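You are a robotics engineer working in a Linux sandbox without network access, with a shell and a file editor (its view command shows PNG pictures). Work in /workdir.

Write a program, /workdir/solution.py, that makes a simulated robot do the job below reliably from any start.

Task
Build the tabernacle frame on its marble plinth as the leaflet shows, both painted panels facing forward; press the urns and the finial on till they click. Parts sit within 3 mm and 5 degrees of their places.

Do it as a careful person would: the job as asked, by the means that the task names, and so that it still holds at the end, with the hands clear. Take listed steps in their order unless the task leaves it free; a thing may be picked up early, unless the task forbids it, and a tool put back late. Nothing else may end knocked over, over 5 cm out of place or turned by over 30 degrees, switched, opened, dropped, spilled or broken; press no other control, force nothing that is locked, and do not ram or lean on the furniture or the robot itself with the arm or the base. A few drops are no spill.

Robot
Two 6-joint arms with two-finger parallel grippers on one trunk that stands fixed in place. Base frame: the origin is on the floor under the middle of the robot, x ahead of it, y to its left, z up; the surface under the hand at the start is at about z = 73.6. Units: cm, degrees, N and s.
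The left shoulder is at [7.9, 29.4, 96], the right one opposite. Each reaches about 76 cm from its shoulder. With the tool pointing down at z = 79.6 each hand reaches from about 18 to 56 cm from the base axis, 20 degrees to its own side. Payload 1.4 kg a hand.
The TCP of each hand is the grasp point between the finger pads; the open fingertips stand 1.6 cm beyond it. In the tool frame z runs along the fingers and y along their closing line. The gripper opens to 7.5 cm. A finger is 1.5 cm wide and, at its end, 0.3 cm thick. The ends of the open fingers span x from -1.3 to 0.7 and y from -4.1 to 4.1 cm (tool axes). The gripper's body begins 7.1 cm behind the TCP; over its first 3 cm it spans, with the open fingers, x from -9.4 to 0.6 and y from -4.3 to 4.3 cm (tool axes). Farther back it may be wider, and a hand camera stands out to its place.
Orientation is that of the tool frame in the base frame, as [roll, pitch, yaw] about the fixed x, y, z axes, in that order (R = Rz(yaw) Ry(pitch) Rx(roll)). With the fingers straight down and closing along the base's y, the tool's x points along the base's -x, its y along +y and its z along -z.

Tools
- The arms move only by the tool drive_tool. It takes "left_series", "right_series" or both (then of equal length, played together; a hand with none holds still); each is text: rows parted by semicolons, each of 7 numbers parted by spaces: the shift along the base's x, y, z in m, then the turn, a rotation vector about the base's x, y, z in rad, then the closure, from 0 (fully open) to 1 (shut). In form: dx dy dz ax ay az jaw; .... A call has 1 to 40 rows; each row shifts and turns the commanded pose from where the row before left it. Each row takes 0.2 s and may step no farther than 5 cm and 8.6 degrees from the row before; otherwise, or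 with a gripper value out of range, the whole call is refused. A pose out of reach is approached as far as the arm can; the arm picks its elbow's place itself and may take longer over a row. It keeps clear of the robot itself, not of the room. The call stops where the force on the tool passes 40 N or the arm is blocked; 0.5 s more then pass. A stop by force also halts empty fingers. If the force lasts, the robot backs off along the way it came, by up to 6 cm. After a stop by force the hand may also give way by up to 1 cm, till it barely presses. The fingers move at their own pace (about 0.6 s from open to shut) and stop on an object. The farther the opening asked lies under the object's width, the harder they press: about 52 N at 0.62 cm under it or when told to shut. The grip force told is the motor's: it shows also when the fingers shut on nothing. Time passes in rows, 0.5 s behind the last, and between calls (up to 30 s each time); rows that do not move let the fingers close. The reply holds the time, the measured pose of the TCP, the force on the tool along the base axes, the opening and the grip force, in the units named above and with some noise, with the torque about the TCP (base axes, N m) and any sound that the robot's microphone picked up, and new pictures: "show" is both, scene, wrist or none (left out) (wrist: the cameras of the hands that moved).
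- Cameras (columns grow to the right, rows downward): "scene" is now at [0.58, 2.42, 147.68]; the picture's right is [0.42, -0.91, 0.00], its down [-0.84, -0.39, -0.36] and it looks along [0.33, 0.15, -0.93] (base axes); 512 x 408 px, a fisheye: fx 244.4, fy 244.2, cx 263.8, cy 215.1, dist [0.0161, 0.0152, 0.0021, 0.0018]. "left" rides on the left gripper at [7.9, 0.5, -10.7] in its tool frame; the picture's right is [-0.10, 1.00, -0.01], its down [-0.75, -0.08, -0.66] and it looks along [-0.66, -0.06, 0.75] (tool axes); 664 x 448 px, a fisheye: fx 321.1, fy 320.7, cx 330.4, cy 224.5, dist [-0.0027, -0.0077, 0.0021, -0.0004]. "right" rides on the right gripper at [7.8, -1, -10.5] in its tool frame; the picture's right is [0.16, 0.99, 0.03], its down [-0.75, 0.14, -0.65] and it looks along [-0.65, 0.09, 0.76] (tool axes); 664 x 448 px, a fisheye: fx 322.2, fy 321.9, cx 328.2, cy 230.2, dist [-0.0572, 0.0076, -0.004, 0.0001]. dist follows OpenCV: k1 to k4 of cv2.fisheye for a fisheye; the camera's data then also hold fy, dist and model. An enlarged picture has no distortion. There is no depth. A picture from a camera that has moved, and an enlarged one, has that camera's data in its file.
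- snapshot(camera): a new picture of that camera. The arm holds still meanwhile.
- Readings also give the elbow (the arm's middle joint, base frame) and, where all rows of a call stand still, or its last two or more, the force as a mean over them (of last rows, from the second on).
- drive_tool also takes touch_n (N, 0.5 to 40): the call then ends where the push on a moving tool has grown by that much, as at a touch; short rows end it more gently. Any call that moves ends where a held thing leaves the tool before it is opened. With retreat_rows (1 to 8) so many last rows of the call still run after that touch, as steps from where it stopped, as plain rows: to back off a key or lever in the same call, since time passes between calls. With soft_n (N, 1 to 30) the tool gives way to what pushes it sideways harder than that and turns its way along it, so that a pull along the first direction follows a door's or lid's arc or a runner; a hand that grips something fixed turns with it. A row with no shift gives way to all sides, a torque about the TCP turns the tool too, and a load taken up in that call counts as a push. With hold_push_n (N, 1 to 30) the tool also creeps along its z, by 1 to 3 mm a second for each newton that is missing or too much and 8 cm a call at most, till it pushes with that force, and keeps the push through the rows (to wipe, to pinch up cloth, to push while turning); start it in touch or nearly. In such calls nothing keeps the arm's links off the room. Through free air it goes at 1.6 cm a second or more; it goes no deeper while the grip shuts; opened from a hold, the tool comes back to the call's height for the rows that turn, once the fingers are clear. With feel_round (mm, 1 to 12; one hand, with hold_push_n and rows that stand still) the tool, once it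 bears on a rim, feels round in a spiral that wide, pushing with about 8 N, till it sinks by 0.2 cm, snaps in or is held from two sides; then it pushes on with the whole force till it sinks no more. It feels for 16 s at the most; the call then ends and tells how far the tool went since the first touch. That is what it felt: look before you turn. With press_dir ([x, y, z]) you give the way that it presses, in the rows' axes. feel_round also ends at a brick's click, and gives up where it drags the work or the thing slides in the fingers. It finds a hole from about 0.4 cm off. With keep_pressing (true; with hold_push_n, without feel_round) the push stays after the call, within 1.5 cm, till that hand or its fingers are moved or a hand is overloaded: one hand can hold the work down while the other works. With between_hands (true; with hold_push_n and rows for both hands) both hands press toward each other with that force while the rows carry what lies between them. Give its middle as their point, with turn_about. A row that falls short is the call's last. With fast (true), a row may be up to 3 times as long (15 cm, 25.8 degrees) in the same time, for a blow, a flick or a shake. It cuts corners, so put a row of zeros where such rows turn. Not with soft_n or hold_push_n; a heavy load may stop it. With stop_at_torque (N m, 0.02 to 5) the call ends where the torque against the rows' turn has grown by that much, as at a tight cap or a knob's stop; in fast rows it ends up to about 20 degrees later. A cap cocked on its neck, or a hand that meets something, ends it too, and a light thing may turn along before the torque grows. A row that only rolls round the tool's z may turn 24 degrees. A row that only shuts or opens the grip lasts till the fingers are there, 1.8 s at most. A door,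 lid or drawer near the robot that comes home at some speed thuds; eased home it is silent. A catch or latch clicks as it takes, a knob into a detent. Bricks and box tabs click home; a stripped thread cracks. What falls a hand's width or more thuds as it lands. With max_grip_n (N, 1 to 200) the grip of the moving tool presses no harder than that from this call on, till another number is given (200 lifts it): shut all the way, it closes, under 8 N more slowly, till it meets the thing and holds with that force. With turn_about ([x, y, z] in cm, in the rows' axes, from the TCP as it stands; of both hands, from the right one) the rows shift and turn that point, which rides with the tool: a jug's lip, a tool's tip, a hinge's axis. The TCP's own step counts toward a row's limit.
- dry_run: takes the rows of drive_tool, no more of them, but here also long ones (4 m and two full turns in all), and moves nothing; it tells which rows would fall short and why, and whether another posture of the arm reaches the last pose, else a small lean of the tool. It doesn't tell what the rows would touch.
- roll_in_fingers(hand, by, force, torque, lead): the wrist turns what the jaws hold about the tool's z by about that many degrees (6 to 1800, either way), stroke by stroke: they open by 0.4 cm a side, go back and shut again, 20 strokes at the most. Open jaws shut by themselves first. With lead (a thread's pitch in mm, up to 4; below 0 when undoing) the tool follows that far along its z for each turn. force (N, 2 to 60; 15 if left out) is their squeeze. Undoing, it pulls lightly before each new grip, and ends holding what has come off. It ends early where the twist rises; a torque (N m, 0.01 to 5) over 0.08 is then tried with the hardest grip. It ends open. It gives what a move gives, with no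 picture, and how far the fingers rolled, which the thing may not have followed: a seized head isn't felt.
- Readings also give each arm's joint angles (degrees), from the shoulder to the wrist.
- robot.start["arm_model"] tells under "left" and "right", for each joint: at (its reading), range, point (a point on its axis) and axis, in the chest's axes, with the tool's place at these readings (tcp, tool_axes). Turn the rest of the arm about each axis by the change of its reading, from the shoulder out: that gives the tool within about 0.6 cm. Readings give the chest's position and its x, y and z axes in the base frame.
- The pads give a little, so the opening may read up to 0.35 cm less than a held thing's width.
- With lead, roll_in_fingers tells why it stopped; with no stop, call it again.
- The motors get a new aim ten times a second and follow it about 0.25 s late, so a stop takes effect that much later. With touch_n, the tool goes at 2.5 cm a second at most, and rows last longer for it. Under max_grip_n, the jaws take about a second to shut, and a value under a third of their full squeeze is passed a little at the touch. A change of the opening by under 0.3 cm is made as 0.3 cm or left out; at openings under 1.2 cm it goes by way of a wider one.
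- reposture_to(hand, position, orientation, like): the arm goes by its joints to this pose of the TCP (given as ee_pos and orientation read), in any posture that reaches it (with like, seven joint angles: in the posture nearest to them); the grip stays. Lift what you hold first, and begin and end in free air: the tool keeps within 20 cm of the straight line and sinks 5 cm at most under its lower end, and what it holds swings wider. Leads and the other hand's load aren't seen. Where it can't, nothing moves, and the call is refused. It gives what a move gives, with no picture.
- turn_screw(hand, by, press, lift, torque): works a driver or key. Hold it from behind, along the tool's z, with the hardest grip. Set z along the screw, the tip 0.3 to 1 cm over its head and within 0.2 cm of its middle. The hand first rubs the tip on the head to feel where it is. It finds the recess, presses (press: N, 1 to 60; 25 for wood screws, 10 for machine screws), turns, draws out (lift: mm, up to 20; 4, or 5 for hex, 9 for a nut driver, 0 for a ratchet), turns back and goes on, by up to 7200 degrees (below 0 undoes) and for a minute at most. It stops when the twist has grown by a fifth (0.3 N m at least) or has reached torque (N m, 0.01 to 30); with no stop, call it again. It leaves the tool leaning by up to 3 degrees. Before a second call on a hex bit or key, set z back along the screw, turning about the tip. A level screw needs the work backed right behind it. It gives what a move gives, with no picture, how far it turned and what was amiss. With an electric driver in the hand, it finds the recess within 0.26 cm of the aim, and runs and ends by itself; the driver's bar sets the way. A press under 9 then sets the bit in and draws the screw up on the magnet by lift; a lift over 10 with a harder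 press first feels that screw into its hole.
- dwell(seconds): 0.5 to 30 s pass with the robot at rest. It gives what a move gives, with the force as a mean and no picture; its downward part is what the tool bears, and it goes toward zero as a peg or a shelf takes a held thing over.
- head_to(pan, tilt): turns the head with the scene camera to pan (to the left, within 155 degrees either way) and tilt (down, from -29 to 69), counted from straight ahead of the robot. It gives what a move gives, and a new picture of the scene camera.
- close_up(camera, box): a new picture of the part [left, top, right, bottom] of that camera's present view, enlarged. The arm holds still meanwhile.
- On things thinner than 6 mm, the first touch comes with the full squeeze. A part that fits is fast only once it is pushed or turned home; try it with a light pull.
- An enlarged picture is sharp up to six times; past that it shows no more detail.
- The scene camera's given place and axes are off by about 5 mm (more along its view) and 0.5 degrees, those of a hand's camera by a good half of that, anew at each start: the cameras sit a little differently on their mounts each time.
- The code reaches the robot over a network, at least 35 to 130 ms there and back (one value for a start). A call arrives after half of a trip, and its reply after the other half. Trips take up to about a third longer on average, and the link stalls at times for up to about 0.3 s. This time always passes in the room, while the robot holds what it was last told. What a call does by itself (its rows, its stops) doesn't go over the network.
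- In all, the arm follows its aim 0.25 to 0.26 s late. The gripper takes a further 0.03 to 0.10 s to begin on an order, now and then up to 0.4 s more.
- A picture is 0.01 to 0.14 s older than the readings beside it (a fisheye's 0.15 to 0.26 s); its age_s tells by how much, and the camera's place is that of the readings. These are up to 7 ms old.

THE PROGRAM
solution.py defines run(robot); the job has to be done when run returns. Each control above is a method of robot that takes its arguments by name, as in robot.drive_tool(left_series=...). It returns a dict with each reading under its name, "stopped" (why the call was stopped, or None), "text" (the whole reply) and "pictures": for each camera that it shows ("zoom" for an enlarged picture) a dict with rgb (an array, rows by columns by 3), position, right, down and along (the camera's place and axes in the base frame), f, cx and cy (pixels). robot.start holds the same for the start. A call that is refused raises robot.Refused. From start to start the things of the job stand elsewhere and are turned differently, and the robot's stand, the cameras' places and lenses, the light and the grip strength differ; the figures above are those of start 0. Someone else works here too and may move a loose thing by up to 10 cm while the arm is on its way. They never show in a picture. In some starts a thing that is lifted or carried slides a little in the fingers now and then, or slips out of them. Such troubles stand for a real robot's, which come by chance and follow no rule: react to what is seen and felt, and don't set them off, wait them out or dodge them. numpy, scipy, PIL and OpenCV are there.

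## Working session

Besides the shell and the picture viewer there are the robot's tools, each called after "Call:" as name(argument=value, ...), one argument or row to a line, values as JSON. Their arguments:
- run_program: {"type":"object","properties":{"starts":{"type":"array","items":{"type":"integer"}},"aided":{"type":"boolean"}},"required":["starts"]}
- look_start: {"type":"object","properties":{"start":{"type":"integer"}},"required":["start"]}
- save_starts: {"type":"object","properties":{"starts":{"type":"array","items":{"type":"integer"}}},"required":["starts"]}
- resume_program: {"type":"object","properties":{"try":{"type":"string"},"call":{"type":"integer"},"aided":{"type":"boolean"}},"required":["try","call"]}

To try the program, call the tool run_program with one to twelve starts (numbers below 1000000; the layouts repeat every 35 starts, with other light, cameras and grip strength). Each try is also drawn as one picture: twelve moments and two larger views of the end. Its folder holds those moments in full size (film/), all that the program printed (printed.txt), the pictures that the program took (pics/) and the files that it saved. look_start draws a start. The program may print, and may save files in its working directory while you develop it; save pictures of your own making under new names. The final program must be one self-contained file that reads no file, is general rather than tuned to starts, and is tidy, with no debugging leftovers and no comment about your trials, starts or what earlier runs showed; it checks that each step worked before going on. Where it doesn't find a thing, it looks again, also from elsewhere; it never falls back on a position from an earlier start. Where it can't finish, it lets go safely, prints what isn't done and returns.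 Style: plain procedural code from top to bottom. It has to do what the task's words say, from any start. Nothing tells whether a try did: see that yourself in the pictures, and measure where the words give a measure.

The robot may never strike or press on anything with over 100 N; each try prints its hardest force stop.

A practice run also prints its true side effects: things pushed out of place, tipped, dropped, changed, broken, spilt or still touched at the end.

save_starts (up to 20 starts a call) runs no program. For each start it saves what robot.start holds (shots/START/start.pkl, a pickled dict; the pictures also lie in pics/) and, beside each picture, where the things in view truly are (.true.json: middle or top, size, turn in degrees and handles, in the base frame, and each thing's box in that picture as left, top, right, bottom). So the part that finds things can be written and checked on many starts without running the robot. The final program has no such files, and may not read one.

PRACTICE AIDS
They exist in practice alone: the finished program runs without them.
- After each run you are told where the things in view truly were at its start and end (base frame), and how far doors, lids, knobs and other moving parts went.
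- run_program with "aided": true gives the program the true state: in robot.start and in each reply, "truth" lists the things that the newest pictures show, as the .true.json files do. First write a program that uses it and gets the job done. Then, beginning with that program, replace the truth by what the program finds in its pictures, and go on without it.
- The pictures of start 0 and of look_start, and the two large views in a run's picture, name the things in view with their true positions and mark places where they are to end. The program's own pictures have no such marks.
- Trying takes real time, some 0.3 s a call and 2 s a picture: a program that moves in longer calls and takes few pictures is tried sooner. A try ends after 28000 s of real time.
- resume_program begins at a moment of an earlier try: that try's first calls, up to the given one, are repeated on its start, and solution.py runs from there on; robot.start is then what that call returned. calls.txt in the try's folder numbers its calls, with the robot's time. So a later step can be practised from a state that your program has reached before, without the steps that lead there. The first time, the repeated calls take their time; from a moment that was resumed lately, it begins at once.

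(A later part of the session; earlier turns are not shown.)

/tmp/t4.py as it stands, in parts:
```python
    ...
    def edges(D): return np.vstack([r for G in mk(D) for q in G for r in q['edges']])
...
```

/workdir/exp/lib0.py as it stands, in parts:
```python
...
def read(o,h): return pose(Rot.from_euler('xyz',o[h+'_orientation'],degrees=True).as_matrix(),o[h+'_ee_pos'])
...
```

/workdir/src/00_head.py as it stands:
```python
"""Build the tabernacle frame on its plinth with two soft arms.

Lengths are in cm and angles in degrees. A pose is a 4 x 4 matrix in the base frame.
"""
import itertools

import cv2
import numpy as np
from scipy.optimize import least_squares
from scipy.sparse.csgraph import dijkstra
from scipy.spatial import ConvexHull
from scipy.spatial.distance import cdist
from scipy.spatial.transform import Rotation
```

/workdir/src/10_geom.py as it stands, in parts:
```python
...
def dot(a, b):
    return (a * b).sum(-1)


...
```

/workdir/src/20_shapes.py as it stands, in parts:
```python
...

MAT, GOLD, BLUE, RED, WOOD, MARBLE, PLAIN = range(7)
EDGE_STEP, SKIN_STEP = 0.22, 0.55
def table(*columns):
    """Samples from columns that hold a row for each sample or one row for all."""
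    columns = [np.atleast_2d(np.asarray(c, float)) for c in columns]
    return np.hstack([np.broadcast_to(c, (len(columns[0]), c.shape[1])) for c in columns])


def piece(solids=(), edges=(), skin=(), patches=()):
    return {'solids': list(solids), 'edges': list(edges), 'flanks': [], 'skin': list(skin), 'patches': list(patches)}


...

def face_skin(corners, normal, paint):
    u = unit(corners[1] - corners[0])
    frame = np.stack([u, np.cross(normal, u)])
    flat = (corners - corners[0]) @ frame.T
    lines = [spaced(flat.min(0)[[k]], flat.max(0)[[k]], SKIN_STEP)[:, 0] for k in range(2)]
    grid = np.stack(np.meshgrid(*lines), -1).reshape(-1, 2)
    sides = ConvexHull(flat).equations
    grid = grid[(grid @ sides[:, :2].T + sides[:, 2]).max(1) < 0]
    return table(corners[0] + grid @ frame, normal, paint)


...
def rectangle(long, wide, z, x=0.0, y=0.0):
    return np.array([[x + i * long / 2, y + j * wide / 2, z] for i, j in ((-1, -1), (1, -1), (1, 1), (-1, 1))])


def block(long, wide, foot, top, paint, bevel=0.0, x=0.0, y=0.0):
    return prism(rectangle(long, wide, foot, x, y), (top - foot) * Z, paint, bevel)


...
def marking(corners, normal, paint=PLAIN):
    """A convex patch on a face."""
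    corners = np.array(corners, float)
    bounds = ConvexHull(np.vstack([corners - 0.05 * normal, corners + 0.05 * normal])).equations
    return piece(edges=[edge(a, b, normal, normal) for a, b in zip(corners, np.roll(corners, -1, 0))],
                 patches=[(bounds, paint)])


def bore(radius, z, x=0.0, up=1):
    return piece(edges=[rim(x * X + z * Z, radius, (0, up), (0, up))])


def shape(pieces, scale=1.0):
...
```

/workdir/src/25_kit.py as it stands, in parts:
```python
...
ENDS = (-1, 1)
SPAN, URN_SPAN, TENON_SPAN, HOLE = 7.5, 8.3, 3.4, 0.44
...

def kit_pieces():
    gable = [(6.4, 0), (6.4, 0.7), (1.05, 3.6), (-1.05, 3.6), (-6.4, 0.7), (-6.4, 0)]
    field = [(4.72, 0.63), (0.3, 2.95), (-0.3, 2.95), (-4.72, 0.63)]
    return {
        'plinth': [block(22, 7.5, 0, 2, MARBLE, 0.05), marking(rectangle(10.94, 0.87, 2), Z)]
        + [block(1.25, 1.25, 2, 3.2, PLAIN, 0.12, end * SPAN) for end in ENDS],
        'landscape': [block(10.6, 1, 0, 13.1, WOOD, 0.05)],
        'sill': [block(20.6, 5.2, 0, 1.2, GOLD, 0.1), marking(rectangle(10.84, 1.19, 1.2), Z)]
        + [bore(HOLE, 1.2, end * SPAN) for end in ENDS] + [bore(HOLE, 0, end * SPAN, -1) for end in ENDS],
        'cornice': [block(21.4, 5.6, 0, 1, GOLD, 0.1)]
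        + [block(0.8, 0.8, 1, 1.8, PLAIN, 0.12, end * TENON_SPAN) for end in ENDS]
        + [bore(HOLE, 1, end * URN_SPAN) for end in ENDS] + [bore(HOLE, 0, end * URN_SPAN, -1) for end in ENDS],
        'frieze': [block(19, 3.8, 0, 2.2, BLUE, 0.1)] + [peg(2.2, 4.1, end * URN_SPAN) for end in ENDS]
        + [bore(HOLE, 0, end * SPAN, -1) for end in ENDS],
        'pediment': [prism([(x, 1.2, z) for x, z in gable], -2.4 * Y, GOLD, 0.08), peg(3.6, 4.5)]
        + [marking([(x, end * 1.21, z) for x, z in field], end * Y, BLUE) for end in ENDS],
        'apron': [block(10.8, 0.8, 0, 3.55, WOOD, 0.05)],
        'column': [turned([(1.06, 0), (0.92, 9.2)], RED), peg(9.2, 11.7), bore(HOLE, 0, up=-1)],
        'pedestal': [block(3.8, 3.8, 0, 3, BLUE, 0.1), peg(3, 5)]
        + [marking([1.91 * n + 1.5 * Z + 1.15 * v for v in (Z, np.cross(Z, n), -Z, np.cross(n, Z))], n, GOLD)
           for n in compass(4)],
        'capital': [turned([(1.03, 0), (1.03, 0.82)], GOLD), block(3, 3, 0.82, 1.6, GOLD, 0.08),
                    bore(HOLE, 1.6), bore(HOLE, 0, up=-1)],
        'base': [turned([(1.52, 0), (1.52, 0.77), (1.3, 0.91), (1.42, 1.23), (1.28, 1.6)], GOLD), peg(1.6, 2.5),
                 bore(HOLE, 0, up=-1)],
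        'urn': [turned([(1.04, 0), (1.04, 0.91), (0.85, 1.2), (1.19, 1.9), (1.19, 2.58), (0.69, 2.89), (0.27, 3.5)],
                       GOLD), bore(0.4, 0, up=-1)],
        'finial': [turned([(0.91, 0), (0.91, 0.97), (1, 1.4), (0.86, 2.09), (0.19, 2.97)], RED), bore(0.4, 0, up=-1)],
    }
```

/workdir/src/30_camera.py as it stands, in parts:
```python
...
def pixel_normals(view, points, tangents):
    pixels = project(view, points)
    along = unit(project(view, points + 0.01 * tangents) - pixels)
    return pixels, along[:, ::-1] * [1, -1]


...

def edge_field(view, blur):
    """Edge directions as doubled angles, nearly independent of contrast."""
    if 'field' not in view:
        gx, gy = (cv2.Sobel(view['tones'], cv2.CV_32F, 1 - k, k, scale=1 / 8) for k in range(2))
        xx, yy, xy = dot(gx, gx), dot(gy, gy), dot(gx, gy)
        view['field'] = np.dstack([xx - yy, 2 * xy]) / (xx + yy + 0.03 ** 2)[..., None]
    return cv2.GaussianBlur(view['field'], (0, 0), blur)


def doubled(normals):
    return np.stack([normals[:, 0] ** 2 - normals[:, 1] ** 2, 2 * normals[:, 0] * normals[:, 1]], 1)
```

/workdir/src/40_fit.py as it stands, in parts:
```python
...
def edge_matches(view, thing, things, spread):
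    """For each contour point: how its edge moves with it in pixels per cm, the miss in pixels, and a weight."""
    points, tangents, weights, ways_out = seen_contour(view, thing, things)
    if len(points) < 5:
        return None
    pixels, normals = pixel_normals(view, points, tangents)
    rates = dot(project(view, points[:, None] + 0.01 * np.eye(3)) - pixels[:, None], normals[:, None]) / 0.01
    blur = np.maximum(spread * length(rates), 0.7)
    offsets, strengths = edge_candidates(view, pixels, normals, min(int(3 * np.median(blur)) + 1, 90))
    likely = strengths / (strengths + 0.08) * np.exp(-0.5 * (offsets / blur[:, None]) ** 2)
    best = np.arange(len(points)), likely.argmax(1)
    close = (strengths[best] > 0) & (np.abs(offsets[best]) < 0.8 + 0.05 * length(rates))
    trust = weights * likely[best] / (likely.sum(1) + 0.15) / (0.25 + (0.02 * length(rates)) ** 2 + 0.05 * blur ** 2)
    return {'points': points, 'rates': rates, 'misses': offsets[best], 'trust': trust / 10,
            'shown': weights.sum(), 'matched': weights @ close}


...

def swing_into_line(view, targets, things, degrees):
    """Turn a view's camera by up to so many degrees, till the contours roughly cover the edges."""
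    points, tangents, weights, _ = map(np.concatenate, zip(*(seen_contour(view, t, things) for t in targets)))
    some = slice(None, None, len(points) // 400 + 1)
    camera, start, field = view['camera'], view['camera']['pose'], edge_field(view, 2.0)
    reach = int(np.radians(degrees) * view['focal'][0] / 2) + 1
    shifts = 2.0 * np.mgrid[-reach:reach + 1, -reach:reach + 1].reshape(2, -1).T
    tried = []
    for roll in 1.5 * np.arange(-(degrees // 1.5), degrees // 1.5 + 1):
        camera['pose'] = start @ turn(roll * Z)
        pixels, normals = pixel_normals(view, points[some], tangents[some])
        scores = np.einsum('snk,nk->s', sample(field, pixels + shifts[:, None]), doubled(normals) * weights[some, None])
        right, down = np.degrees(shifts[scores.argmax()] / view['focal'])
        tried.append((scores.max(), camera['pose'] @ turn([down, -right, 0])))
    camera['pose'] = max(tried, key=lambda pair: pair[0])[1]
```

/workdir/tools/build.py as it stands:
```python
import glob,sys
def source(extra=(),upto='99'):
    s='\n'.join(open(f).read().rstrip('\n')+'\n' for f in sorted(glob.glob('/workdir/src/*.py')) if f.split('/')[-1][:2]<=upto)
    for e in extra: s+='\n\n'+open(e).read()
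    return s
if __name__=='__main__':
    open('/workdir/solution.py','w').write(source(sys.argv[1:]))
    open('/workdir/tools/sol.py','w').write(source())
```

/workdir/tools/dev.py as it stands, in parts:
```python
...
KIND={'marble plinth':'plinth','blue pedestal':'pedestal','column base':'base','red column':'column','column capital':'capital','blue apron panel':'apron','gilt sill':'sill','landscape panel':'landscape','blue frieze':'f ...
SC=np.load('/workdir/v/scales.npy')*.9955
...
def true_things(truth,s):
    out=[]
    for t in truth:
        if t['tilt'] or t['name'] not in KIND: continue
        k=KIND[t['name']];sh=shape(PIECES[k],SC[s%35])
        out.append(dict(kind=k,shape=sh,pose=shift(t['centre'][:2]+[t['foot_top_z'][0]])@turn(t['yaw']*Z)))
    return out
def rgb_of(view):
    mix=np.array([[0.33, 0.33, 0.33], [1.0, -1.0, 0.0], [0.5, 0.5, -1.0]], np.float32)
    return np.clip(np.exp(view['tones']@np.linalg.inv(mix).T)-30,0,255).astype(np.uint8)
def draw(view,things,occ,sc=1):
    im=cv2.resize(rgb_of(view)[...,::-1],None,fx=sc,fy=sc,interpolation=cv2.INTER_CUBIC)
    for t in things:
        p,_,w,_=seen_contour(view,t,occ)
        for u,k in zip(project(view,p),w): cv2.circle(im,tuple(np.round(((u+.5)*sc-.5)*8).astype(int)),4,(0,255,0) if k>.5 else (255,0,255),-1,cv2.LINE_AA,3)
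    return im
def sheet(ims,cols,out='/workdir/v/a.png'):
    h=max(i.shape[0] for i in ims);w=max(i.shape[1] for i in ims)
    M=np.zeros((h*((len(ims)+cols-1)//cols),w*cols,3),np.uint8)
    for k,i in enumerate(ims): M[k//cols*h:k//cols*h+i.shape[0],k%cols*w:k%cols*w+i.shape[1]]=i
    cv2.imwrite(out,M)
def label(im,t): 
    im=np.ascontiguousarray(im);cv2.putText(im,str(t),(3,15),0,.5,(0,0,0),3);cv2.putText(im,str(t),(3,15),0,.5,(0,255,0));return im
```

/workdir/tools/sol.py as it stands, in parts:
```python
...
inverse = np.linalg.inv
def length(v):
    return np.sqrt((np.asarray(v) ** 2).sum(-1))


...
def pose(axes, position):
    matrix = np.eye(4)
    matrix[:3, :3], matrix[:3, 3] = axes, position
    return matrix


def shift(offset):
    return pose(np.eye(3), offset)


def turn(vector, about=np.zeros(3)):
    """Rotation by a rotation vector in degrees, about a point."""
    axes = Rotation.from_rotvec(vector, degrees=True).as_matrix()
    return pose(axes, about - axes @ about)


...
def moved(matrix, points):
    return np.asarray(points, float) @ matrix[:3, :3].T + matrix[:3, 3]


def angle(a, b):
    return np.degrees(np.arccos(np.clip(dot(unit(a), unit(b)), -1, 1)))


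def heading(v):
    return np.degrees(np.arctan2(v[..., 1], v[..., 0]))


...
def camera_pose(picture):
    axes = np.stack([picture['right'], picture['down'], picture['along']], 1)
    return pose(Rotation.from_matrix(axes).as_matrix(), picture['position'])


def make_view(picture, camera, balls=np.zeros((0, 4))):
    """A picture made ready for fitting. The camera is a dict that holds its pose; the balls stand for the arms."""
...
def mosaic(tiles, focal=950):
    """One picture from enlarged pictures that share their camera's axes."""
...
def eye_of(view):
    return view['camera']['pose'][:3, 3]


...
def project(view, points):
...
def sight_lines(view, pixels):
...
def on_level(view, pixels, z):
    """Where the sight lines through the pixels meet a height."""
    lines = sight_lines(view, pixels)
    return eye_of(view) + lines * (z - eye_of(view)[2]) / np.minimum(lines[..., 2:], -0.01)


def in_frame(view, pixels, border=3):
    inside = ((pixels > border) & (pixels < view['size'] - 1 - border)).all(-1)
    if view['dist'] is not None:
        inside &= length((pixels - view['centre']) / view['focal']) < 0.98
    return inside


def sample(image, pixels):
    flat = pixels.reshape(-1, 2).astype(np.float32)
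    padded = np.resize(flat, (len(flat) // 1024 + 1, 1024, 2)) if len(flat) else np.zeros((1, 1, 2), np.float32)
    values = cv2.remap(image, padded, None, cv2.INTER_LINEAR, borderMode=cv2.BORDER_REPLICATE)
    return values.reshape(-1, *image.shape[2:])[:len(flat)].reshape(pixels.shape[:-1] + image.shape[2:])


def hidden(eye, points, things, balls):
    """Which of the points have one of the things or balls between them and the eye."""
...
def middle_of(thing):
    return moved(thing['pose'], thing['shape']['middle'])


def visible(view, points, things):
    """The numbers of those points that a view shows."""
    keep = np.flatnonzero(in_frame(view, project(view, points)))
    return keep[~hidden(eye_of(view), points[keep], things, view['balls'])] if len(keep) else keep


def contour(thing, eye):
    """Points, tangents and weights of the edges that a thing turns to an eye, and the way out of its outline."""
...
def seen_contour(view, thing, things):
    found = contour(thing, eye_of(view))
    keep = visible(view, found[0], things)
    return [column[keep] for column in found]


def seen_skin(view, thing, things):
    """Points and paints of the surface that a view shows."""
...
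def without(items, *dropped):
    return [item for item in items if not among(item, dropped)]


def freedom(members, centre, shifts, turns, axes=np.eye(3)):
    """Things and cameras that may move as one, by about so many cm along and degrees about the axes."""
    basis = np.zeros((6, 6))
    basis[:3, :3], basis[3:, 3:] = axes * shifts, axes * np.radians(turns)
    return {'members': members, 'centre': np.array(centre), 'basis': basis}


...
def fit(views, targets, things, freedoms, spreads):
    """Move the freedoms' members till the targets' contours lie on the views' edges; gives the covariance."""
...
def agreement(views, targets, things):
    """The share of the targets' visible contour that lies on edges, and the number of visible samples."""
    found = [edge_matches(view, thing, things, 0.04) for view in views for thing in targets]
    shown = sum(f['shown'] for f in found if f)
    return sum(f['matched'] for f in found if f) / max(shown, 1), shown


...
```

```bash
cd /workdir && python - <<'EOF'
s=open('src/20_shapes.py').read()
s=s.replace("MAT, GOLD, BLUE, RED, WOOD, MARBLE, PLAIN = range(7)","GOLD, BLUE, RED, MARBLE, PLAIN = range(5)")
s=s.replace('''def face_skin(corners, normal, paint):
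''','''def face_skin(corners, normal, paint):
    if paint == PLAIN:
        return np.zeros((0, 7))
''')
open('src/20_shapes.py','w').write(s)
s=open('src/25_kit.py').read()
s=s.replace("'landscape': [block(10.6, 1, 0, 13.1, WOOD, 0.05)],","'landscape': [block(10.6, 1, 0, 13.1, GOLD, 0.05), painting(9.6, 0.5, 0.5, 12.6, PLAIN),\n                      painting(8.6, 0.5, 9.5, 12, BLUE)],")
s=s.replace("'apron': [block(10.8, 0.8, 0, 3.55, WOOD, 0.05)],","'apron': [block(10.8, 0.8, 0, 3.55, GOLD, 0.05), painting(10.4, 0.4, 0.2, 3.35, BLUE)],")
s=s.replace('''def kit_pieces():''','''def painting(wide, forward, foot, top, paint):
    corners = [(-wide / 2, -forward, foot), (wide / 2, -forward, foot), (wide / 2, -forward, top), (-wide / 2, -forward, top)]
    return piece(patches=marking(corners, -Y, paint)['patches'])


def kit_pieces():''')
s+='''

# How many there are of each kind, and in how many turns about z it looks the same (0: round).
COUNT = dict(plinth=1, landscape=1, sill=1, cornice=1, frieze=1, pediment=1, apron=1,
             column=2, pedestal=2, capital=2, base=2, urn=2, finial=1)
FOLDS = dict(plinth=2, landscape=1, sill=2, cornice=2, frieze=2, pediment=2, apron=1,
             column=0, pedestal=4, capital=4, base=0, urn=0, finial=0)

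# The turns from upright in which each kind can rest, the likeliest first.
RESTS = dict(plinth=[0 * X], landscape=[0 * X, 90 * X, -90 * X], sill=[0 * X, 180 * X, 90 * X],
             cornice=[0 * X, 90 * X, 162 * X], frieze=[0 * X, 90 * X], pediment=[0 * X, 90 * X],
             apron=[0 * X, 90 * X, -90 * X], column=[0 * X, 91 * Y], pedestal=[0 * X, 90 * Y],
             capital=[0 * X, 180 * Y, 90 * Y], base=[0 * X, 92 * Y, 139 * Y], urn=[86 * Y, 0 * X],
             finial=[86 * Y, 0 * X])

MAT_SIZE, MAT_THICKNESS, MAT_BORDER = np.array([105.7, 53.7]), 0.83, 0.5


def mat_pieces():
    racks = [block(1.4, 0.8, 0, 1.2, PLAIN, 0, x + i * 3.9, y + j * gap)
             for x, y, gap in ((0, 3.1, 0.9), (33, 3.35, 1.0)) for i in ENDS for j in ENDS]
    studs = [block(0.8, 0.8, 0, 1, PLAIN, 0, x, -4.5) for x in (27.7, 34.5)]
    return [block(*MAT_SIZE, -MAT_THICKNESS, 0, PLAIN), marking(rectangle(*MAT_SIZE - 2 * MAT_BORDER, 0), Z)], racks + studs


def bulk(*boxes):
    """A shape that only hides and collides, from boxes given by their ranges in x, y and z."""
    return shape([piece([np.array(list(itertools.product(*box)), float) for box in boxes])])


def furnish(world):
    """Build the shapes at the world's scale, and put the fixtures where the mat is."""
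    scale, mat, at = world['scale'], world['mat'], world['mat']['pose']
    world['shapes'] = {kind: shape(pieces, scale) for kind, pieces in kit_pieces().items()}
    for part in world['parts']:
        part['shape'] = world['shapes'][part['kind']]
    mat['shape'], racks = (shape(pieces, scale) for pieces in mat_pieces())
    mat['shape']['edges'] = mat['shape']['edges'][::7]
    easel = np.array([(x, y, z) for x in (-21.5, 21.5) for y, z in ((-0.2, 0), (16.5, 0), (14.8, 26.6), (16.5, 26.6))])
    left, rear, right = -MAT_SIZE[0] * scale / 2 - 10, MAT_SIZE[1] * scale / 2 + 4, world['wall'] * scale
    world['fixtures'] = [{'shape': racks, 'pose': at}, {'shape': shape([piece([easel])]), 'pose': at @ shift(7.2 * scale * Y)},
                         {'shape': bulk(((-10, 17), (-38, 38), (70, 90))), 'pose': np.eye(4)}]
    world['room'] = [{'shape': bulk(((-150, 150), (-45, 90), (-20, -MAT_THICKNESS * scale)),
                                    ((right, 150), (-150, 90), (-20, 150)), ((-150, 150), (rear, 90), (-20, 150)),
                                    ((-150, left), (0, 90), (-20, 40)), ((-150, left), (-45, 90), (-20, 4))), 'pose': at},
                     {'shape': bulk(((-14, 0), (-6, 6), (80, 160)), ((-14, 7), (-9, 9), (138, 160))), 'pose': np.eye(4)}]


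def rescale(world, ratio):
    """Grow the world about the scene camera, which sees no difference."""
    eye = world['scene']['pose'][:3, 3]
    for item in world['parts'] + [world['mat']] + [seen for arm in world['arms'] for seen in arm['sightings']]:
        item['pose'] = shift((ratio - 1) * (item['pose'][:3, 3] - eye)) @ item['pose']
    world['scale'] *= ratio
    furnish(world)


def blockers(world):
    return world['parts'] + world['fixtures'] + [world['mat']]


def beyond_mat(world, points):
    """How far outside the mat's ends and its long sides the points lie."""
    return np.abs(moved(inverse(world['mat']['pose']), points)[..., :2]) - MAT_SIZE * world['scale'] / 2


def settled(world, form, axes, place):
    """The pose of a shape let down with its middle over a place, till it touches the mat or the table."""
    at = pose(axes, place - axes @ form['middle'])
    points = moved(at, np.vstack([form['corners'], form['skin'][:, :3]]))
    floor = world['mat']['pose'][2, 3] - MAT_THICKNESS * world['scale'] * (beyond_mat(world, points).max(1) > 0)
    return shift((floor - points[:, 2]).max() * Z) @ at
'''
open('src/25_kit.py','w').write(s)
EOF
cat > src/50_find.py <<'EOF'

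# ---------------------------------------------------------------- finding things

HUES = {GOLD: (76, 32), BLUE: (250, 28), RED: (30, 22), MARBLE: (186, 30)}
GOOD_MATCH = 0.5


def find_mat(world, view, level):
    """Find the mat by its pale border, taking it to lie at that height, and the table's end on its right."""
    ridges = np.minimum(cv2.morphologyEx(view['tones'] @ np.float32([1, 0, 1]), cv2.MORPH_TOPHAT, np.ones((15, 15))), 0.15)
    step = 0.3
    lines = np.arange(-85, 85, step), np.arange(-55, 55, step)
    grid = np.dstack(np.meshgrid(*lines, [0]))
    tried = []
    for yaw in np.arange(-115, -65, 0.7):
        frame = shift([52, 0, level]) @ turn(yaw * Z)
        seen = sample(ridges, project(view, moved(frame, grid)))
        sums = [seen.sum(k) for k in range(2)]
        sums = [row - np.convolve(row, np.ones(15) / 15, 'same') for row in sums]
        for scale in np.arange(0.86, 1.1, 0.0025):
            apart = np.round((MAT_SIZE - MAT_BORDER) * scale / step).astype(int)
            pairs = [np.sqrt(np.maximum(row[n:], 0) * np.maximum(row[:-n], 0)) for row, n in zip(sums, apart)]
            middle = [line[pair.argmax()] + n * step / 2 for line, pair, n in zip(lines, pairs, apart)]
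            tried.append((sum(map(np.max, pairs)), scale, frame @ shift([*middle, 0])))
    _, world['scale'], at = max(tried, key=lambda entry: entry[0])
    mat = world['mat'] = {'pose': at, 'shape': shape(mat_pieces()[0], world['scale'])}
    fit([view], [mat], [], [freedom([mat], at[:3, 3], 1, [0.5, 0.5, 1])], (0.6, 0.5, 0.4, 0.3, 0.2, 0.15, 0.1, 0.1, 0.05))
    levelling = turn(np.degrees(np.cross(mat['pose'][:3, 2], Z)), eye_of(view))
    for item in (mat, view['camera']):
        item['pose'] = levelling @ item['pose']
    across = MAT_SIZE[0] / 2 + np.arange(1, 30, 0.5)
    strip = np.dstack(np.meshgrid(across, np.arange(-22, 22), [-MAT_THICKNESS])) * world['scale']
    hues = np.median(sample(view['tones'], project(view, moved(mat['pose'], strip))), 0)[:, 1:]
    world['wall'] = across[np.append(length(hues[:-1] - hues[0]) > 0.1, True).argmax()]
    furnish(world)
    return agreement([view], [mat], world['fixtures'])[0] > 0.4


def paint_maps(world, view):
    """For each paint, how much each pixel looks like it; the mat's grey is the reference."""
    if 'paints' not in view:
        pixels = np.dstack(np.meshgrid(*(np.arange(1.5, n, 4) for n in view['size'])))
        points = on_level(view, pixels, world['mat']['pose'][2, 3])
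        outside, hues = beyond_mat(world, points).max(-1), sample(view['tones'], pixels)[..., 1:]

        def bare(where):
            some = slice(None, None, where.sum() // 2000 + 1)
            return hues[where][some][visible(view, points[where][some], blockers(world))]

        on_mat, on_table = bare(outside < -2), bare((outside > -0.5) & (outside < 3))
        if len(on_mat) > 100:
            view['camera']['grey'][:] = np.median(on_mat, 0)
        grey = view['camera']['grey']
        off_mat = cv2.resize(outside.astype(np.float32), view['size']) > -1
        maps = []
        for direction, width in map(np.radians, HUES.values()):
            axes = np.float32([[np.cos(direction), np.sin(direction)], [-np.sin(direction), np.cos(direction)]])
            along, across = np.moveaxis((view['tones'][..., 1:] - grey) @ axes.T, -1, 0)
            table_tint = np.percentile((on_table - grey) @ axes[0], 90) if len(on_table) > 50 else 0.3 * axes[0, 1]
            least = np.where(off_mat, np.float32(np.clip(table_tint + 0.04, 0.05, 0.42)), np.float32(0.05))
            maps.append(np.clip((along - least) / 0.08, 0, 1)
                        * np.clip((along * float(np.tan(width)) - np.abs(across)) / 0.05 + 0.5, 0, 1))
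        view['paints'] = maps
    return view['paints']


def painted(maps, pixels, paints):
    """The maps' values at the pixels, each in its own paint."""
    values = np.zeros(pixels.shape[:-1], np.float32)
    for paint in set(paints):
        values[..., paints == paint] = sample(maps[paint], pixels[..., paints == paint, :])
    return values


def main_paint(form):
    return int(form['skin'][0, 6])


def likeness(world, views, thing, others):
    """From 0 to 1: how well the views bear out a thing's pose, by its edges and paints."""
    things, inside, around = others + [thing], [], []
    for view in views:
        maps = paint_maps(world, view)
        points, paints = seen_skin(view, thing, things)
        inside.append(painted(maps, project(view, points), paints))
        points, _, _, ways_out = seen_contour(view, thing, things)
        beside = (points + 0.3 * ways_out)[length(ways_out) > 0.5]
        beside = on_level(view, project(view, beside), world['mat']['pose'][2, 3] + 0.05)
        around.append(sample(maps[main_paint(thing['shape'])], project(view, beside[visible(view, beside, things)])))
    inside, around = np.concatenate(inside), np.concatenate(around)
    matched, shown = agreement(views, [thing], things)
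    return matched * shown / (shown + 3) * np.sqrt(inside.sum() / (len(inside) + 1)) * (1 - around.sum() / (len(around) + 5))


def blobs(world, view, known, near=None, reach=0):
    """Patches of paint that the known things leave unexplained, and maps that count for and against each paint."""
    maps, step = paint_maps(world, view), 3
    some = np.max([m[1::step, 1::step] for m in maps], 0) > 0.5
    pixels = np.argwhere(some)[:, ::-1] * step + 1
    points = on_level(view, pixels, world['mat']['pose'][2, 3] - MAT_THICKNESS)
    explained = np.zeros(some.shape, np.uint8)
    explained[some] = ~in_frame(view, pixels) | hidden(eye_of(view), points, without(known, world['mat']), view['balls'])
    explained = cv2.dilate(explained, np.ones((3, 3)))
    wanted = beyond_mat(world, points).max(1) < 10
    some[some] = wanted if near is None else wanted & (length(np.cross(near - eye_of(view), sight_lines(view, pixels))) < reach)
    count, labels = cv2.connectedComponents(cv2.morphologyEx(np.uint8(some & (explained == 0)), cv2.MORPH_OPEN, np.ones((2, 2))))
    cells = np.argwhere(labels)
    patches = [cells[labels[labels > 0] == k, ::-1] * step - 0.5 for k in range(1, count)]
    weight = 1 - cv2.resize(explained.astype(np.float32), view['size'])
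    return patches, [(2 * m - 1) * weight for m in maps]


def on_edge(world, place):
    return -0.6 < beyond_mat(world, place).max() < 1.8


def stances(world, kind, rests, place):
    """For each way of resting at a place, the orientations through a full turn."""
    form, mat = world['shapes'][kind], world['mat']['pose']
    side = beyond_mat(world, place).argmax()
    outward = mat[:3, side] * np.sign((place - mat[:3, 3]) @ mat[:3, side])
    for rest, tilt in itertools.product(rests, (0, 15, 30) if on_edge(world, place) else (0,)):
        folds = FOLDS[kind] if abs(turn(rest)[2, 2]) > 0.99 else 1
        radius = length(moved(turn(rest), form['corners'] - form['middle'])[:, :2]).max()
        yaws = np.linspace(0, 360 / folds, int(8 * radius / folds) + 2, endpoint=False) if folds else [0]
        yield [(turn(tilt * np.cross(Z, outward)) @ turn(yaw * Z) @ turn(rest))[:3, :3] for yaw in yaws]


def resting_freedom(world, thing):
    middle = middle_of(thing)
    if on_edge(world, middle):
        return freedom([thing], middle, [0.7, 0.7, 0.1], [5, 5, 12])
    return freedom([thing], middle, [0.7, 0.7, 0.003], [0.01, 0.01, 12])


def proposals(world, view, kind, rests, patch, votes):
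    """The few poses in which a kind of part would best cover a patch."""
    form, level, centre = world['shapes'][kind], world['mat']['pose'][2, 3], patch.mean(0)
    shifts = (patch - centre)[np.random.default_rng(0).permutation(len(patch))[:700], None]
    open_view, found = dict(view, balls=np.zeros((0, 4))), []
    for turns in stances(world, kind, rests, on_level(view, centre, level + 0.8)):
        ring = []
        for axes in turns:
            height = level - ((form['corners'] - form['middle']) @ axes[2]).min()
            thing = {'shape': form, 'pose': pose(axes, on_level(view, centre, height) - axes @ form['middle'])}
            points, paints = seen_skin(open_view, thing, [])
            rims, _, _, ways_out = contour(thing, eye_of(view))
            beside = (rims + 0.35 * ways_out)[length(ways_out) > 0.5]
            beside = beside[~hidden(eye_of(view), 2 * beside - eye_of(view), [thing], open_view['balls'])]
            some = np.random.default_rng(0).permutation(len(points))[:60]
            scores = (painted(votes, project(view, points[some]) + shifts, paints[some]).sum(1) / max(len(some), 10)
                      - 0.6 * sample(votes[main_paint(form)], project(view, beside[::len(beside) // 40 + 1]) + shifts).mean(1))
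            ring.append((scores.max(), axes, centre + shifts[scores.argmax(), 0], height))
        found += [entry for k, entry in enumerate(ring) if entry[0] >= max(ring[k - 1][0], ring[(k + 1) % len(ring)][0], 0.45)]
    for _, axes, pixel, height in sorted(found, key=lambda entry: -entry[0])[:2 + len(rests) + len(found) // 4]:
        thing = {'kind': kind, 'shape': form}
        for _ in range(2):
            thing['pose'] = settled(world, form, axes, on_level(view, pixel, height))
            height = middle_of(thing)[2]
        yield thing


def best_match(world, views, kinds, known, patch, votes, any_rest):
    """The part, of these kinds, that explains a patch of the first view best."""
    view, matches = views[0], [{'score': 0}]
    far = length(on_level(view, patch.mean(0), world['mat']['pose'][2, 3]) - eye_of(view))
    for kind in kinds:
        form = world['shapes'][kind]
        area = (sample(votes[main_paint(form)], patch) > 0).sum() * (3 * far / view['focal'][0]) ** 2
        if area > 0.2 * form['size'].max() * min(form['size'][:2]):
            for thing in proposals(world, view, kind, RESTS[kind][:None if any_rest else 1], patch, votes):
                fit(views, [thing], known + [thing], [resting_freedom(world, thing)], (0.3, 0.2, 0.12, 0.07, 0.04))
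                matches.append(dict(thing, score=likeness(world, views, thing, known)))
    return max(matches, key=lambda match: match['score'])


def missing_kinds(world):
    return [kind for kind, count in COUNT.items() if sum(part['kind'] == kind for part in world['parts']) < count]


def find_parts(world, view, any_rest=False):
    """Add to the world what the view shows of the missing parts, the surest first."""
    while missing_kinds(world):
        patches, votes = blobs(world, view, blockers(world))
        matches = [best_match(world, [view], missing_kinds(world), blockers(world), patch, votes, any_rest)
                   for patch in patches]
        matches = sorted((m for m in matches if m['score'] > GOOD_MATCH), key=lambda match: -match['score'])
        if not matches:
            return
        for match in matches:
            if match['score'] > matches[0]['score'] - 0.2 and match['kind'] in missing_kinds(world):
                world['parts'].append(match)
EOF
cat > tools/tfind.py <<'EOF'
from dev import *
def compare(world,truth):
    "errors of found parts against truth, after the best similarity"
    P=[];Q=[];names=[];bad=[]
    for t in truth:
        k=KIND.get(t['name']);c=[p for p in world['parts'] if p['kind']==k]
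        if not c: bad.append(k);continue
        p=min(c,key=lambda p:length(middle_of(p)-t['centre']))
        if length(middle_of(p)-t['centre'])>4: bad.append(k);continue
        P.append(middle_of(p));Q.append(t['centre']);names.append((k,p,t))
    P=np.array(P);Q=np.array(Q,float);a=P[:,0]+1j*P[:,1];b=Q[:,0]+1j*Q[:,1]
    c=np.polyfit(a,b,1);e=abs(np.polyval(c,a)-b)
    out=[f'{k}:{x:.2f}' for (k,p,t),x in zip(names,e) if x>.2]
    for k,p,t in names:
        if abs(angle(p['pose'][:3,2],Z)-t['tilt'])>5: out.append(f"{k} tilt {angle(p['pose'][:3,2],Z):.0f}/{t['tilt']}")
        elif FOLDS[k] and not t['tilt']:
            m=360/FOLDS[k];d=(heading(p['pose'][:3,0])+np.degrees(np.angle(c[0]))-t['yaw']+m/2)%m-m/2
            if abs(d)>3: out.append(f'{k} yaw {d:.0f}')
    return f"med {np.median(e):.2f} {out} wrong {bad}"
if __name__=='__main__':
  ims=[]
  for d in sys.argv[1:]:
    o,tiles=pickle.load(open(glob.glob(f'/workdir/runs/*_start{d}/survey.pkl')[-1],'rb'))
    t0=time.time()
    cam=dict(pose=camera_pose(tiles[0]),grey=np.zeros(2,np.float32));v=make_view(mosaic(tiles),cam)
    w=dict(scene=cam,parts=[],arms=[])
    ok=find_mat(w,v,74.5);t1=time.time()
    find_parts(w,v)
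    print(d,ok,'s %.3f/%.3f wall %.0f t %.0f+%.0f'%(w['scale'],SC[int(d)%35],w['wall'],t1-t0,time.time()-t1),'missing',missing_kinds(w),compare(w,o['truth']),' '.join(f"{p['kind'][:4]}{p['score']:.2f}" for p in w['parts'] if p['score']<.7),flush=True)
    im=draw(v,w['parts']+[w['mat']],blockers(w));u=project(v,moved(w['mat']['pose'],[5,-8,0])).astype(int)
    ims.append(label(im[u[1]-300:u[1]+330,max(0,u[0]-650):u[0]+650],d))
  sheet(ims[:2],1)
EOF
python tools/tfind.py 21 27 1 12 20 23 28 34
```

```text
21 True s 0.927/0.926 wall 63 t 1+7 missing ['landscape', 'capital', 'base'] med 0.06 [] wrong ['base', 'capital', 'apron', 'landscape'] apro0.66
27 True s 0.935/0.942 wall 60 t 2+14 missing ['landscape', 'frieze', 'pedestal', 'urn'] med 0.10 ['apron:0.98', 'pediment:0.26'] wrong ['pedestal', 'landscape', 'frieze', 'cornice'] base0.66 apro0.59 corn0.55
1 True s 0.990/0.976 wall 62 t 2+9 missing ['apron'] med 0.03 ['landscape yaw 180'] wrong ['apron'] base0.68
12 True s 0.932/0.928 wall 57 t 1+7 missing ['urn'] med 0.06 ['column:0.51'] wrong [] base0.59
20 True s 0.920/0.935 wall 62 t 1+7 missing ['capital'] med 0.09 ['apron:1.12'] wrong ['capital'] urn0.70 apro0.59
23 True s 0.930/0.950 wall 65 t 1+8 missing ['landscape', 'frieze', 'pedestal'] med 0.04 [] wrong ['pedestal', 'landscape', 'frieze'] capi0.68 base0.66
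28 True s 0.920/0.930 wall 70 t 1+8 missing ['landscape', 'urn'] med 0.05 [] wrong ['landscape'] base0.69 apro0.69 capi0.66
34 True s 0.925/0.948 wall 64 t 1+9 missing ['sill', 'frieze'] med 0.04 [] wrong ['sill', 'frieze'] plin0.55
```

```bash
cd /workdir && cat > /tmp/t6.py <<'EOF'
import sys; sys.path.insert(0,'/workdir/tools')
from dev import *
M=pickle.load(open('/workdir/v/mats.pkl','rb'))
ims=[]
for s,kinds in [(27,['landscape','frieze','apron','cornice']),(21,['landscape']),(28,['landscape']),(1,['apron']),(34,['plinth','sill','frieze']),(20,['capital']),(23,['landscape'])]:
    o,tiles=pickle.load(open(f'/workdir/runs/010_start{s}/survey.pkl','rb'))
    cam=dict(pose=M[s][0],grey=np.zeros(2,np.float32));v=make_view(mosaic(tiles),cam)
    th=true_things(o['truth'],s)
    w=dict(scene=cam,parts=[],arms=[]);find_mat(w,v,th[0]['pose'][2,3]);w['parts']=th
    maps=paint_maps(w,v)
    for k in kinds:
        t=[t for t in th if t['kind']==k][-1];oth=without(blockers(w),t)
        fit([v],[t],oth+[t],[resting_freedom(w,t)],(.1,.07,.04))
        p,pa=seen_skin(v,t,oth+[t])
        print(s,k,'like %.2f'%likeness(w,[v],t,oth),'agree %.2f %d'%agreement([v],[t],oth+[t]),'inside %.2f'%painted(maps,project(v,p),pa).mean())
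        u=project(v,middle_of(t)).astype(int);sl=np.s_[u[1]-110:u[1]+110,u[0]-130:u[0]+130]
        pm=sum(m[sl][...,None]*np.array(c) for m,c in zip(maps,[(0,200,255),(255,80,0),(0,0,255),(0,160,0)])).clip(0,255).astype(np.uint8)
        ims+=[label(rgb_of(v)[sl][...,::-1],s),pm]
sheet(ims,6)
EOF
python /tmp/t6.py
```

```text
27 landscape like 0.64 agree 0.83 189 inside 0.62
27 frieze like 0.78 agree 0.96 225 inside 0.69
27 apron like 0.87 agree 0.93 88 inside 1.00
27 cornice like 0.66 agree 0.67 233 inside 1.00
21 landscape like 0.32 agree 0.50 256 inside 0.74
28 landscape like 0.79 agree 0.96 259 inside 0.77
1 apron like 0.79 agree 0.82 123 inside 1.00
34 plinth like 0.86 agree 0.95 473 inside 0.82
34 sill like 0.79 agree 0.85 218 inside 0.89
34 frieze like 0.92 agree 0.94 322 inside 0.98
20 capital like 0.94 agree 0.99 78 inside 1.00
23 landscape like 0.71 agree 0.92 252 inside 0.79
```

View /workdir/v/a.png

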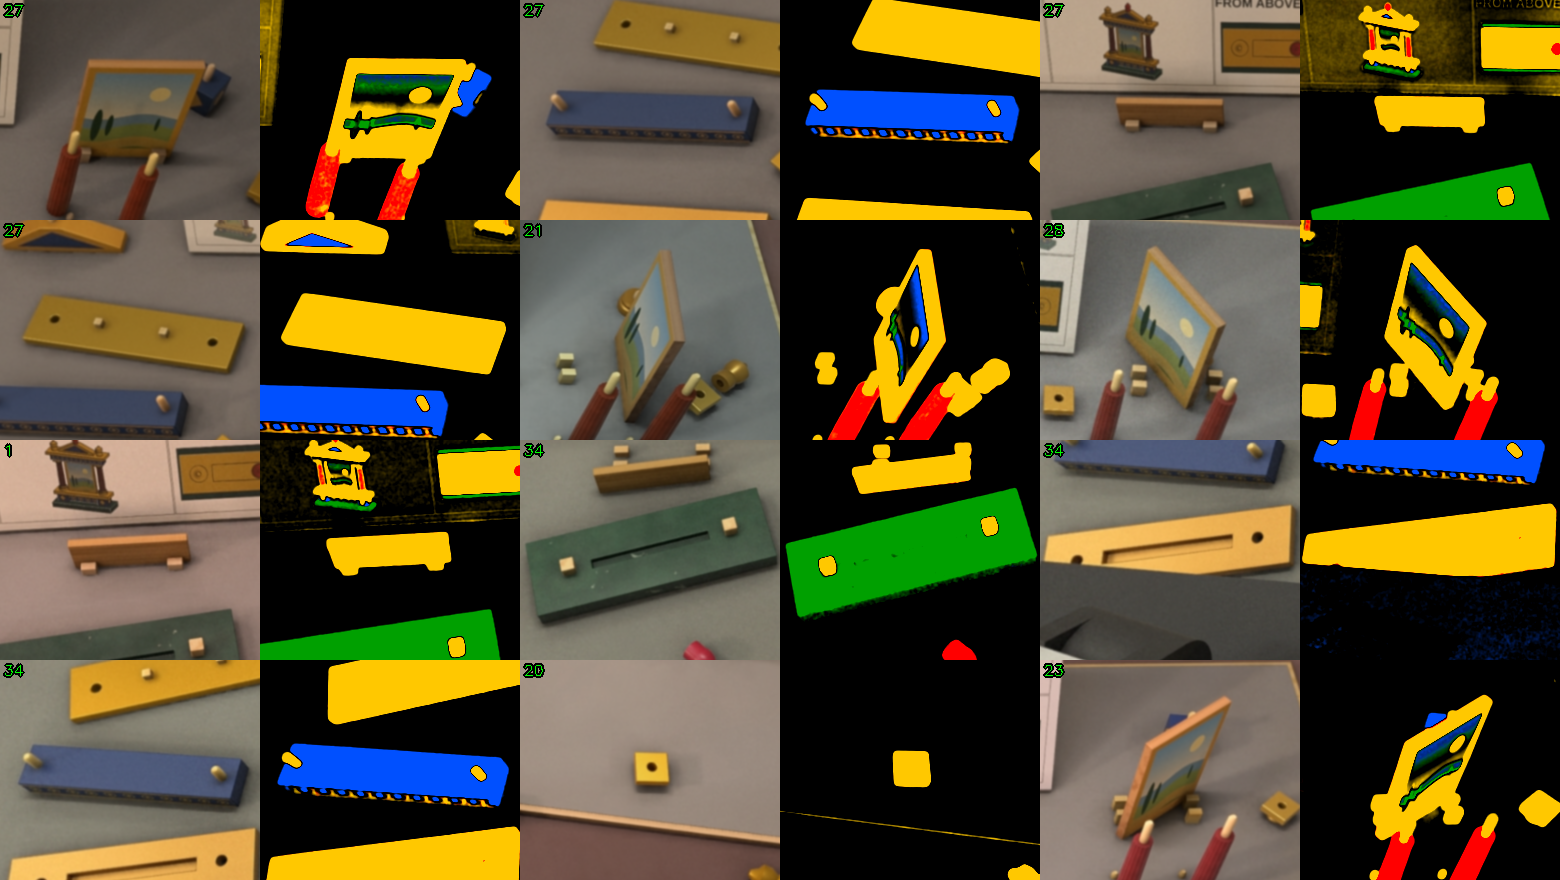

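```bash
cd /workdir && python - <<'EOF'
s=open('src/20_shapes.py').read()
s=s.replace("GOLD, BLUE, RED, MARBLE, PLAIN = range(5)","GOLD, BLUE, RED, MARBLE, SKY, PLAIN = range(6)")
open('src/20_shapes.py','w').write(s)
s=open('src/25_kit.py').read()
s=s.replace("painting(9.6, 0.5, 0.5, 12.6, PLAIN),\n                      painting(8.6, 0.5, 9.5, 12, BLUE)]","painting(9.6, 0.5, 2.5, 12.6, PLAIN),\n                      painting(8.6, 0.5, 10.2, 12.2, SKY)]")
s=s.replace("""        + [bore(HOLE, 0, end * SPAN, -1) for end in ENDS],
        'pediment'""","""        + [bore(HOLE, 0, end * SPAN, -1) for end in ENDS] + [painting(19, end * 1.9, 0, 2.2, PLAIN) for end in ENDS],
        'pediment'""")
open('src/25_kit.py','w').write(s)

s=open('src/30_camera.py').read()
a=s.index('def edge_field')
s=s[:a]+'''def edge_field(view, blur):
    """Edge directions as doubled angles, nearly independent of contrast."""
    fields = view.setdefault('fields', {})
    if blur not in fields:
        gx, gy = (cv2.Sobel(view['tones'], cv2.CV_32F, 1 - k, k, scale=1 / 8) for k in range(2))
        xx, yy, xy = dot(gx, gx), dot(gy, gy), dot(gx, gy)
        fields[blur] = cv2.GaussianBlur(np.dstack([xx - yy, 2 * xy]) / (xx + yy + 0.04 ** 2)[..., None], (0, 0), blur)
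    return fields[blur]


def best_shift(view, found, blur, reach):
    """How well a contour covers the edges when best shifted, by up to so many pixels, and that shift."""
    points, tangents, weights = (column[::len(column) // 300 + 1] for column in found[:3])
    pixels, normals = pixel_normals(view, points, tangents)
    doubled = np.stack([normals[:, 0] ** 2 - normals[:, 1] ** 2, 2 * normals[:, 0] * normals[:, 1]], 1)
    count = int(reach / blur) + 1
    shifts = blur * np.mgrid[-count:count + 1, -count:count + 1].reshape(2, -1).T
    scores = np.einsum('snk,nk->s', sample(edge_field(view, blur), pixels + shifts[:, None]), doubled * weights[:, None])
    scores = scores / (weights.sum() + 5) - 1e-4 * length(shifts)
    return scores.max(), shifts[scores.argmax()]


def best(entries):
    return max(entries, key=lambda entry: entry[0])
'''
open('src/30_camera.py','w').write(s)

s=open('src/40_fit.py').read()
s=s.replace("best = np.arange(len(points)), likely.argmax(1)","top = np.arange(len(points)), likely.argmax(1)").replace("[best]","[top]")
a=s.index('def swing_into_line')
s=s[:a]+'''def swing_into_line(view, targets, things, degrees):
    """Turn a view's camera by up to so many degrees, till the contours roughly cover the edges."""
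    found = [np.concatenate(column) for column in zip(*(seen_contour(view, t, things) for t in targets))]
    camera, start, tried = view['camera'], view['camera']['pose'], []
    for roll in 1.5 * np.arange(-(degrees // 1.5), degrees // 1.5 + 1):
        camera['pose'] = start @ turn(roll * Z)
        score, offset = best_shift(view, found, 2, np.radians(degrees) * view['focal'][0])
        right, down = np.degrees(offset / view['focal'])
        tried.append((score, camera['pose'] @ turn([down, -right, 0])))
    camera['pose'] = best(tried)[1]


def slide_into_line(view, thing, others, reach, yaws):
    """Slide a thing on its level, by up to so many cm, till its contour roughly covers the edges."""
    start, middle, tried = thing['pose'], middle_of(thing), []
    grain = view['focal'][0] / length(middle - eye_of(view))
    for yaw in yaws:
        thing['pose'] = turn(yaw * Z, middle) @ start
        score, offset = best_shift(view, seen_contour(view, thing, others + [thing]), int(grain / 18) + 1, reach * grain)
        tried.append((score, shift(on_level(view, project(view, middle) + offset, middle[2]) - middle) @ thing['pose']))
    thing['pose'] = best(tried)[1]
'''
open('src/40_fit.py','w').write(s)

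s=open('src/50_find.py').read()
s=s.replace("MARBLE: (186, 30)}","MARBLE: (186, 30), SKY: (220, 50)}")
s=s.replace("max(tried, key=lambda entry: entry[0])","best(tried)")
s=s.replace("""        beside = (points + 0.3 * ways_out)[length(ways_out) > 0.5]
        beside = on_level(view, project(view, beside), world['mat']['pose'][2, 3] + 0.05)""","""        beside = on_level(view, project(view, fringe(view, points, ways_out)), world['mat']['pose'][2, 3] + 0.05)""")
s=s.replace("""def likeness(""",'''def fringe(view, points, ways_out):
    """Points just outside an outline."""
    apart = 0.15 + 3 * length(points - eye_of(view)) / view['focal'][0]
    return (points + apart[:, None] * ways_out)[length(ways_out) > 0.5]


def likeness(''')
s=s.replace("""            beside = (rims + 0.35 * ways_out)[length(ways_out) > 0.5]
""","""            beside = fringe(view, rims, ways_out)
""")
s=s.replace("""    count, labels = cv2.connectedComponents(cv2.morphologyEx(np.uint8(some & (explained == 0)), cv2.MORPH_OPEN, np.ones((2, 2))))
""","""    labels, count = ndimage.label(ndimage.binary_opening(ndimage.binary_fill_holes(some & (explained == 0)), np.ones((2, 2))))
""")
s=s.replace("ndimage.binary_opening(ndimage.binary_fill_holes(some & (explained == 0)), np.ones((2, 2)))","ndimage.binary_fill_holes(ndimage.binary_opening(some & (explained == 0), np.ones((2, 2))))")
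s=s.replace("""                fit(views, [thing], known + [thing], [resting_freedom(world, thing)], (0.3, 0.2, 0.12, 0.07, 0.04))""","""                slide_into_line(view, thing, known, 0.9, np.linspace(-1, 1, 7) * min(90 / form['size'].max(), 24))
                fit(views, [thing], known + [thing], [resting_freedom(world, thing)], (0.12, 0.1, 0.07, 0.04))""")
open('src/50_find.py','w').write(s)
s=open('src/00_head.py').read()
s=s.replace("from scipy.optimize","from scipy import ndimage\nfrom scipy.optimize")
open('src/00_head.py','w').write(s)
EOF
python tools/tfind.py 21 27 1 12 20 23 28 34
```

```text
21 True s 0.927/0.926 wall 63 t 1+8 missing ['apron', 'capital'] med 0.06 [] wrong ['capital', 'apron'] urn0.69
27 True s 0.935/0.942 wall 60 t 1+11 missing ['urn'] med 0.04 ['base tilt 29/21'] wrong [] pede0.70
1 True s 0.990/0.976 wall 62 t 1+9 missing [] med 0.06 ['apron:0.64', 'landscape yaw 180'] wrong [] apro0.54
12 True s 0.932/0.928 wall 57 t 1+8 missing ['urn'] med 0.05 [] wrong [] base0.68 base0.65
20 True s 0.920/0.935 wall 62 t 1+7 missing ['capital'] med 0.04 [] wrong ['capital'] base0.68
23 True s 0.930/0.950 wall 65 t 1+8 missing ['pedestal'] med 0.05 [] wrong ['pedestal'] capi0.68 base0.67
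28 True s 0.920/0.930 wall 70 t 1+8 missing ['urn'] med 0.05 [] wrong [] base0.70 apro0.69 capi0.65
34 True s 0.925/0.948 wall 64 t 1+8 missing [] med 0.04 ['landscape yaw -179'] wrong [] 
```

```bash
cd /workdir && cat > /tmp/t7.py <<'EOF'
import sys; sys.path.insert(0,'/workdir/tools')
from dev import *
ims=[]
for s,pts in [(21,[(0,3),(42,1)]),(1,[(0,3)]),(20,[(25,-22),(50,-26)]),(28,[(0,3),(53,-20),(-6,-17)])]:
    o,tiles=pickle.load(open(f'/workdir/runs/010_start{s}/survey.pkl','rb'))
    cam=dict(pose=camera_pose(tiles[0]),grey=np.zeros(2,np.float32));v=make_view(mosaic(tiles),cam)
    w=dict(scene=cam,parts=[],arms=[]);find_mat(w,v,74.5)
    patches,votes=blobs(w,v,blockers(w))
    for p in pts:
        u=project(v,moved(w['mat']['pose'],np.array([*p,1])*w['scale']))
        pa=min(patches,key=lambda q:length(q-u).min())
        ms=[best_match(w,[v],[k],blockers(w),pa,votes,False) for k in COUNT];ms=[m for m in ms if m['score']]
        print(s,p,len(pa),[(m['kind'],round(float(m['score']),2),round(float(agreement([v],[m],blockers(w)+[m])[0]),2)) for m in ms])
        u=u.astype(int);sl=np.s_[u[1]-45:u[1]+45,u[0]-65:u[0]+65]
        v2=dict(v,tones=v['tones'][sl],centre=v['centre']-u+[65,45],size=np.array([130,90]))
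        ms=sorted(ms,key=lambda m:-m['score'])[:1]
        ims+=[label(draw(v2,ms,blockers(w)+ms,3),s),cv2.resize(np.dstack([(votes[0][sl]*120+128).astype(np.uint8)]*3),None,fx=3,fy=3)]
sheet(ims,4)
EOF
python /tmp/t7.py
```

```text
21 (0, 3) 227 [('pediment', 0.27, 0.39), ('apron', 0.5, 0.54), ('capital', 0.18, 0.29), ('base', 0.03, 0.13), ('urn', 0.16, 0.38)]
21 (42, 1) 416 [('landscape', 0.1, 0.17), ('pediment', 0.35, 0.51), ('apron', 0.21, 0.32), ('column', 0.89, 0.92), ('capital', 0.42, 0.61), ('base', 0.29, 0.46), ('urn', 0.69, 0.89), ('finial', 0.44, 0.56)]
1 (0, 3) 233 [('pediment', 0.27, 0.37), ('apron', 0.54, 0.57), ('capital', 0.25, 0.43), ('base', 0.03, 0.11), ('urn', 0.27, 0.52)]
20 (25, -22) 142 [('capital', 0.94, 0.99), ('base', 0.23, 0.35), ('urn', 0.25, 0.39)]
20 (50, -26) 142 [('capital', 0.48, 0.53), ('base', 0.68, 0.84), ('urn', 0.27, 0.44)]
28 (0, 3) 204 [('pediment', 0.26, 0.38), ('apron', 0.69, 0.71), ('capital', 0.31, 0.47), ('base', 0.05, 0.2), ('urn', 0.19, 0.43)]
28 (53, -20) 116 [('apron', 0.11, 0.21), ('capital', 0.43, 0.46), ('base', 0.7, 0.75), ('urn', 0.32, 0.4)]
28 (-6, -17) 145 [('apron', 0.05, 0.12), ('capital', 0.65, 0.68), ('base', 0.2, 0.31), ('urn', 0.28, 0.43)]
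```

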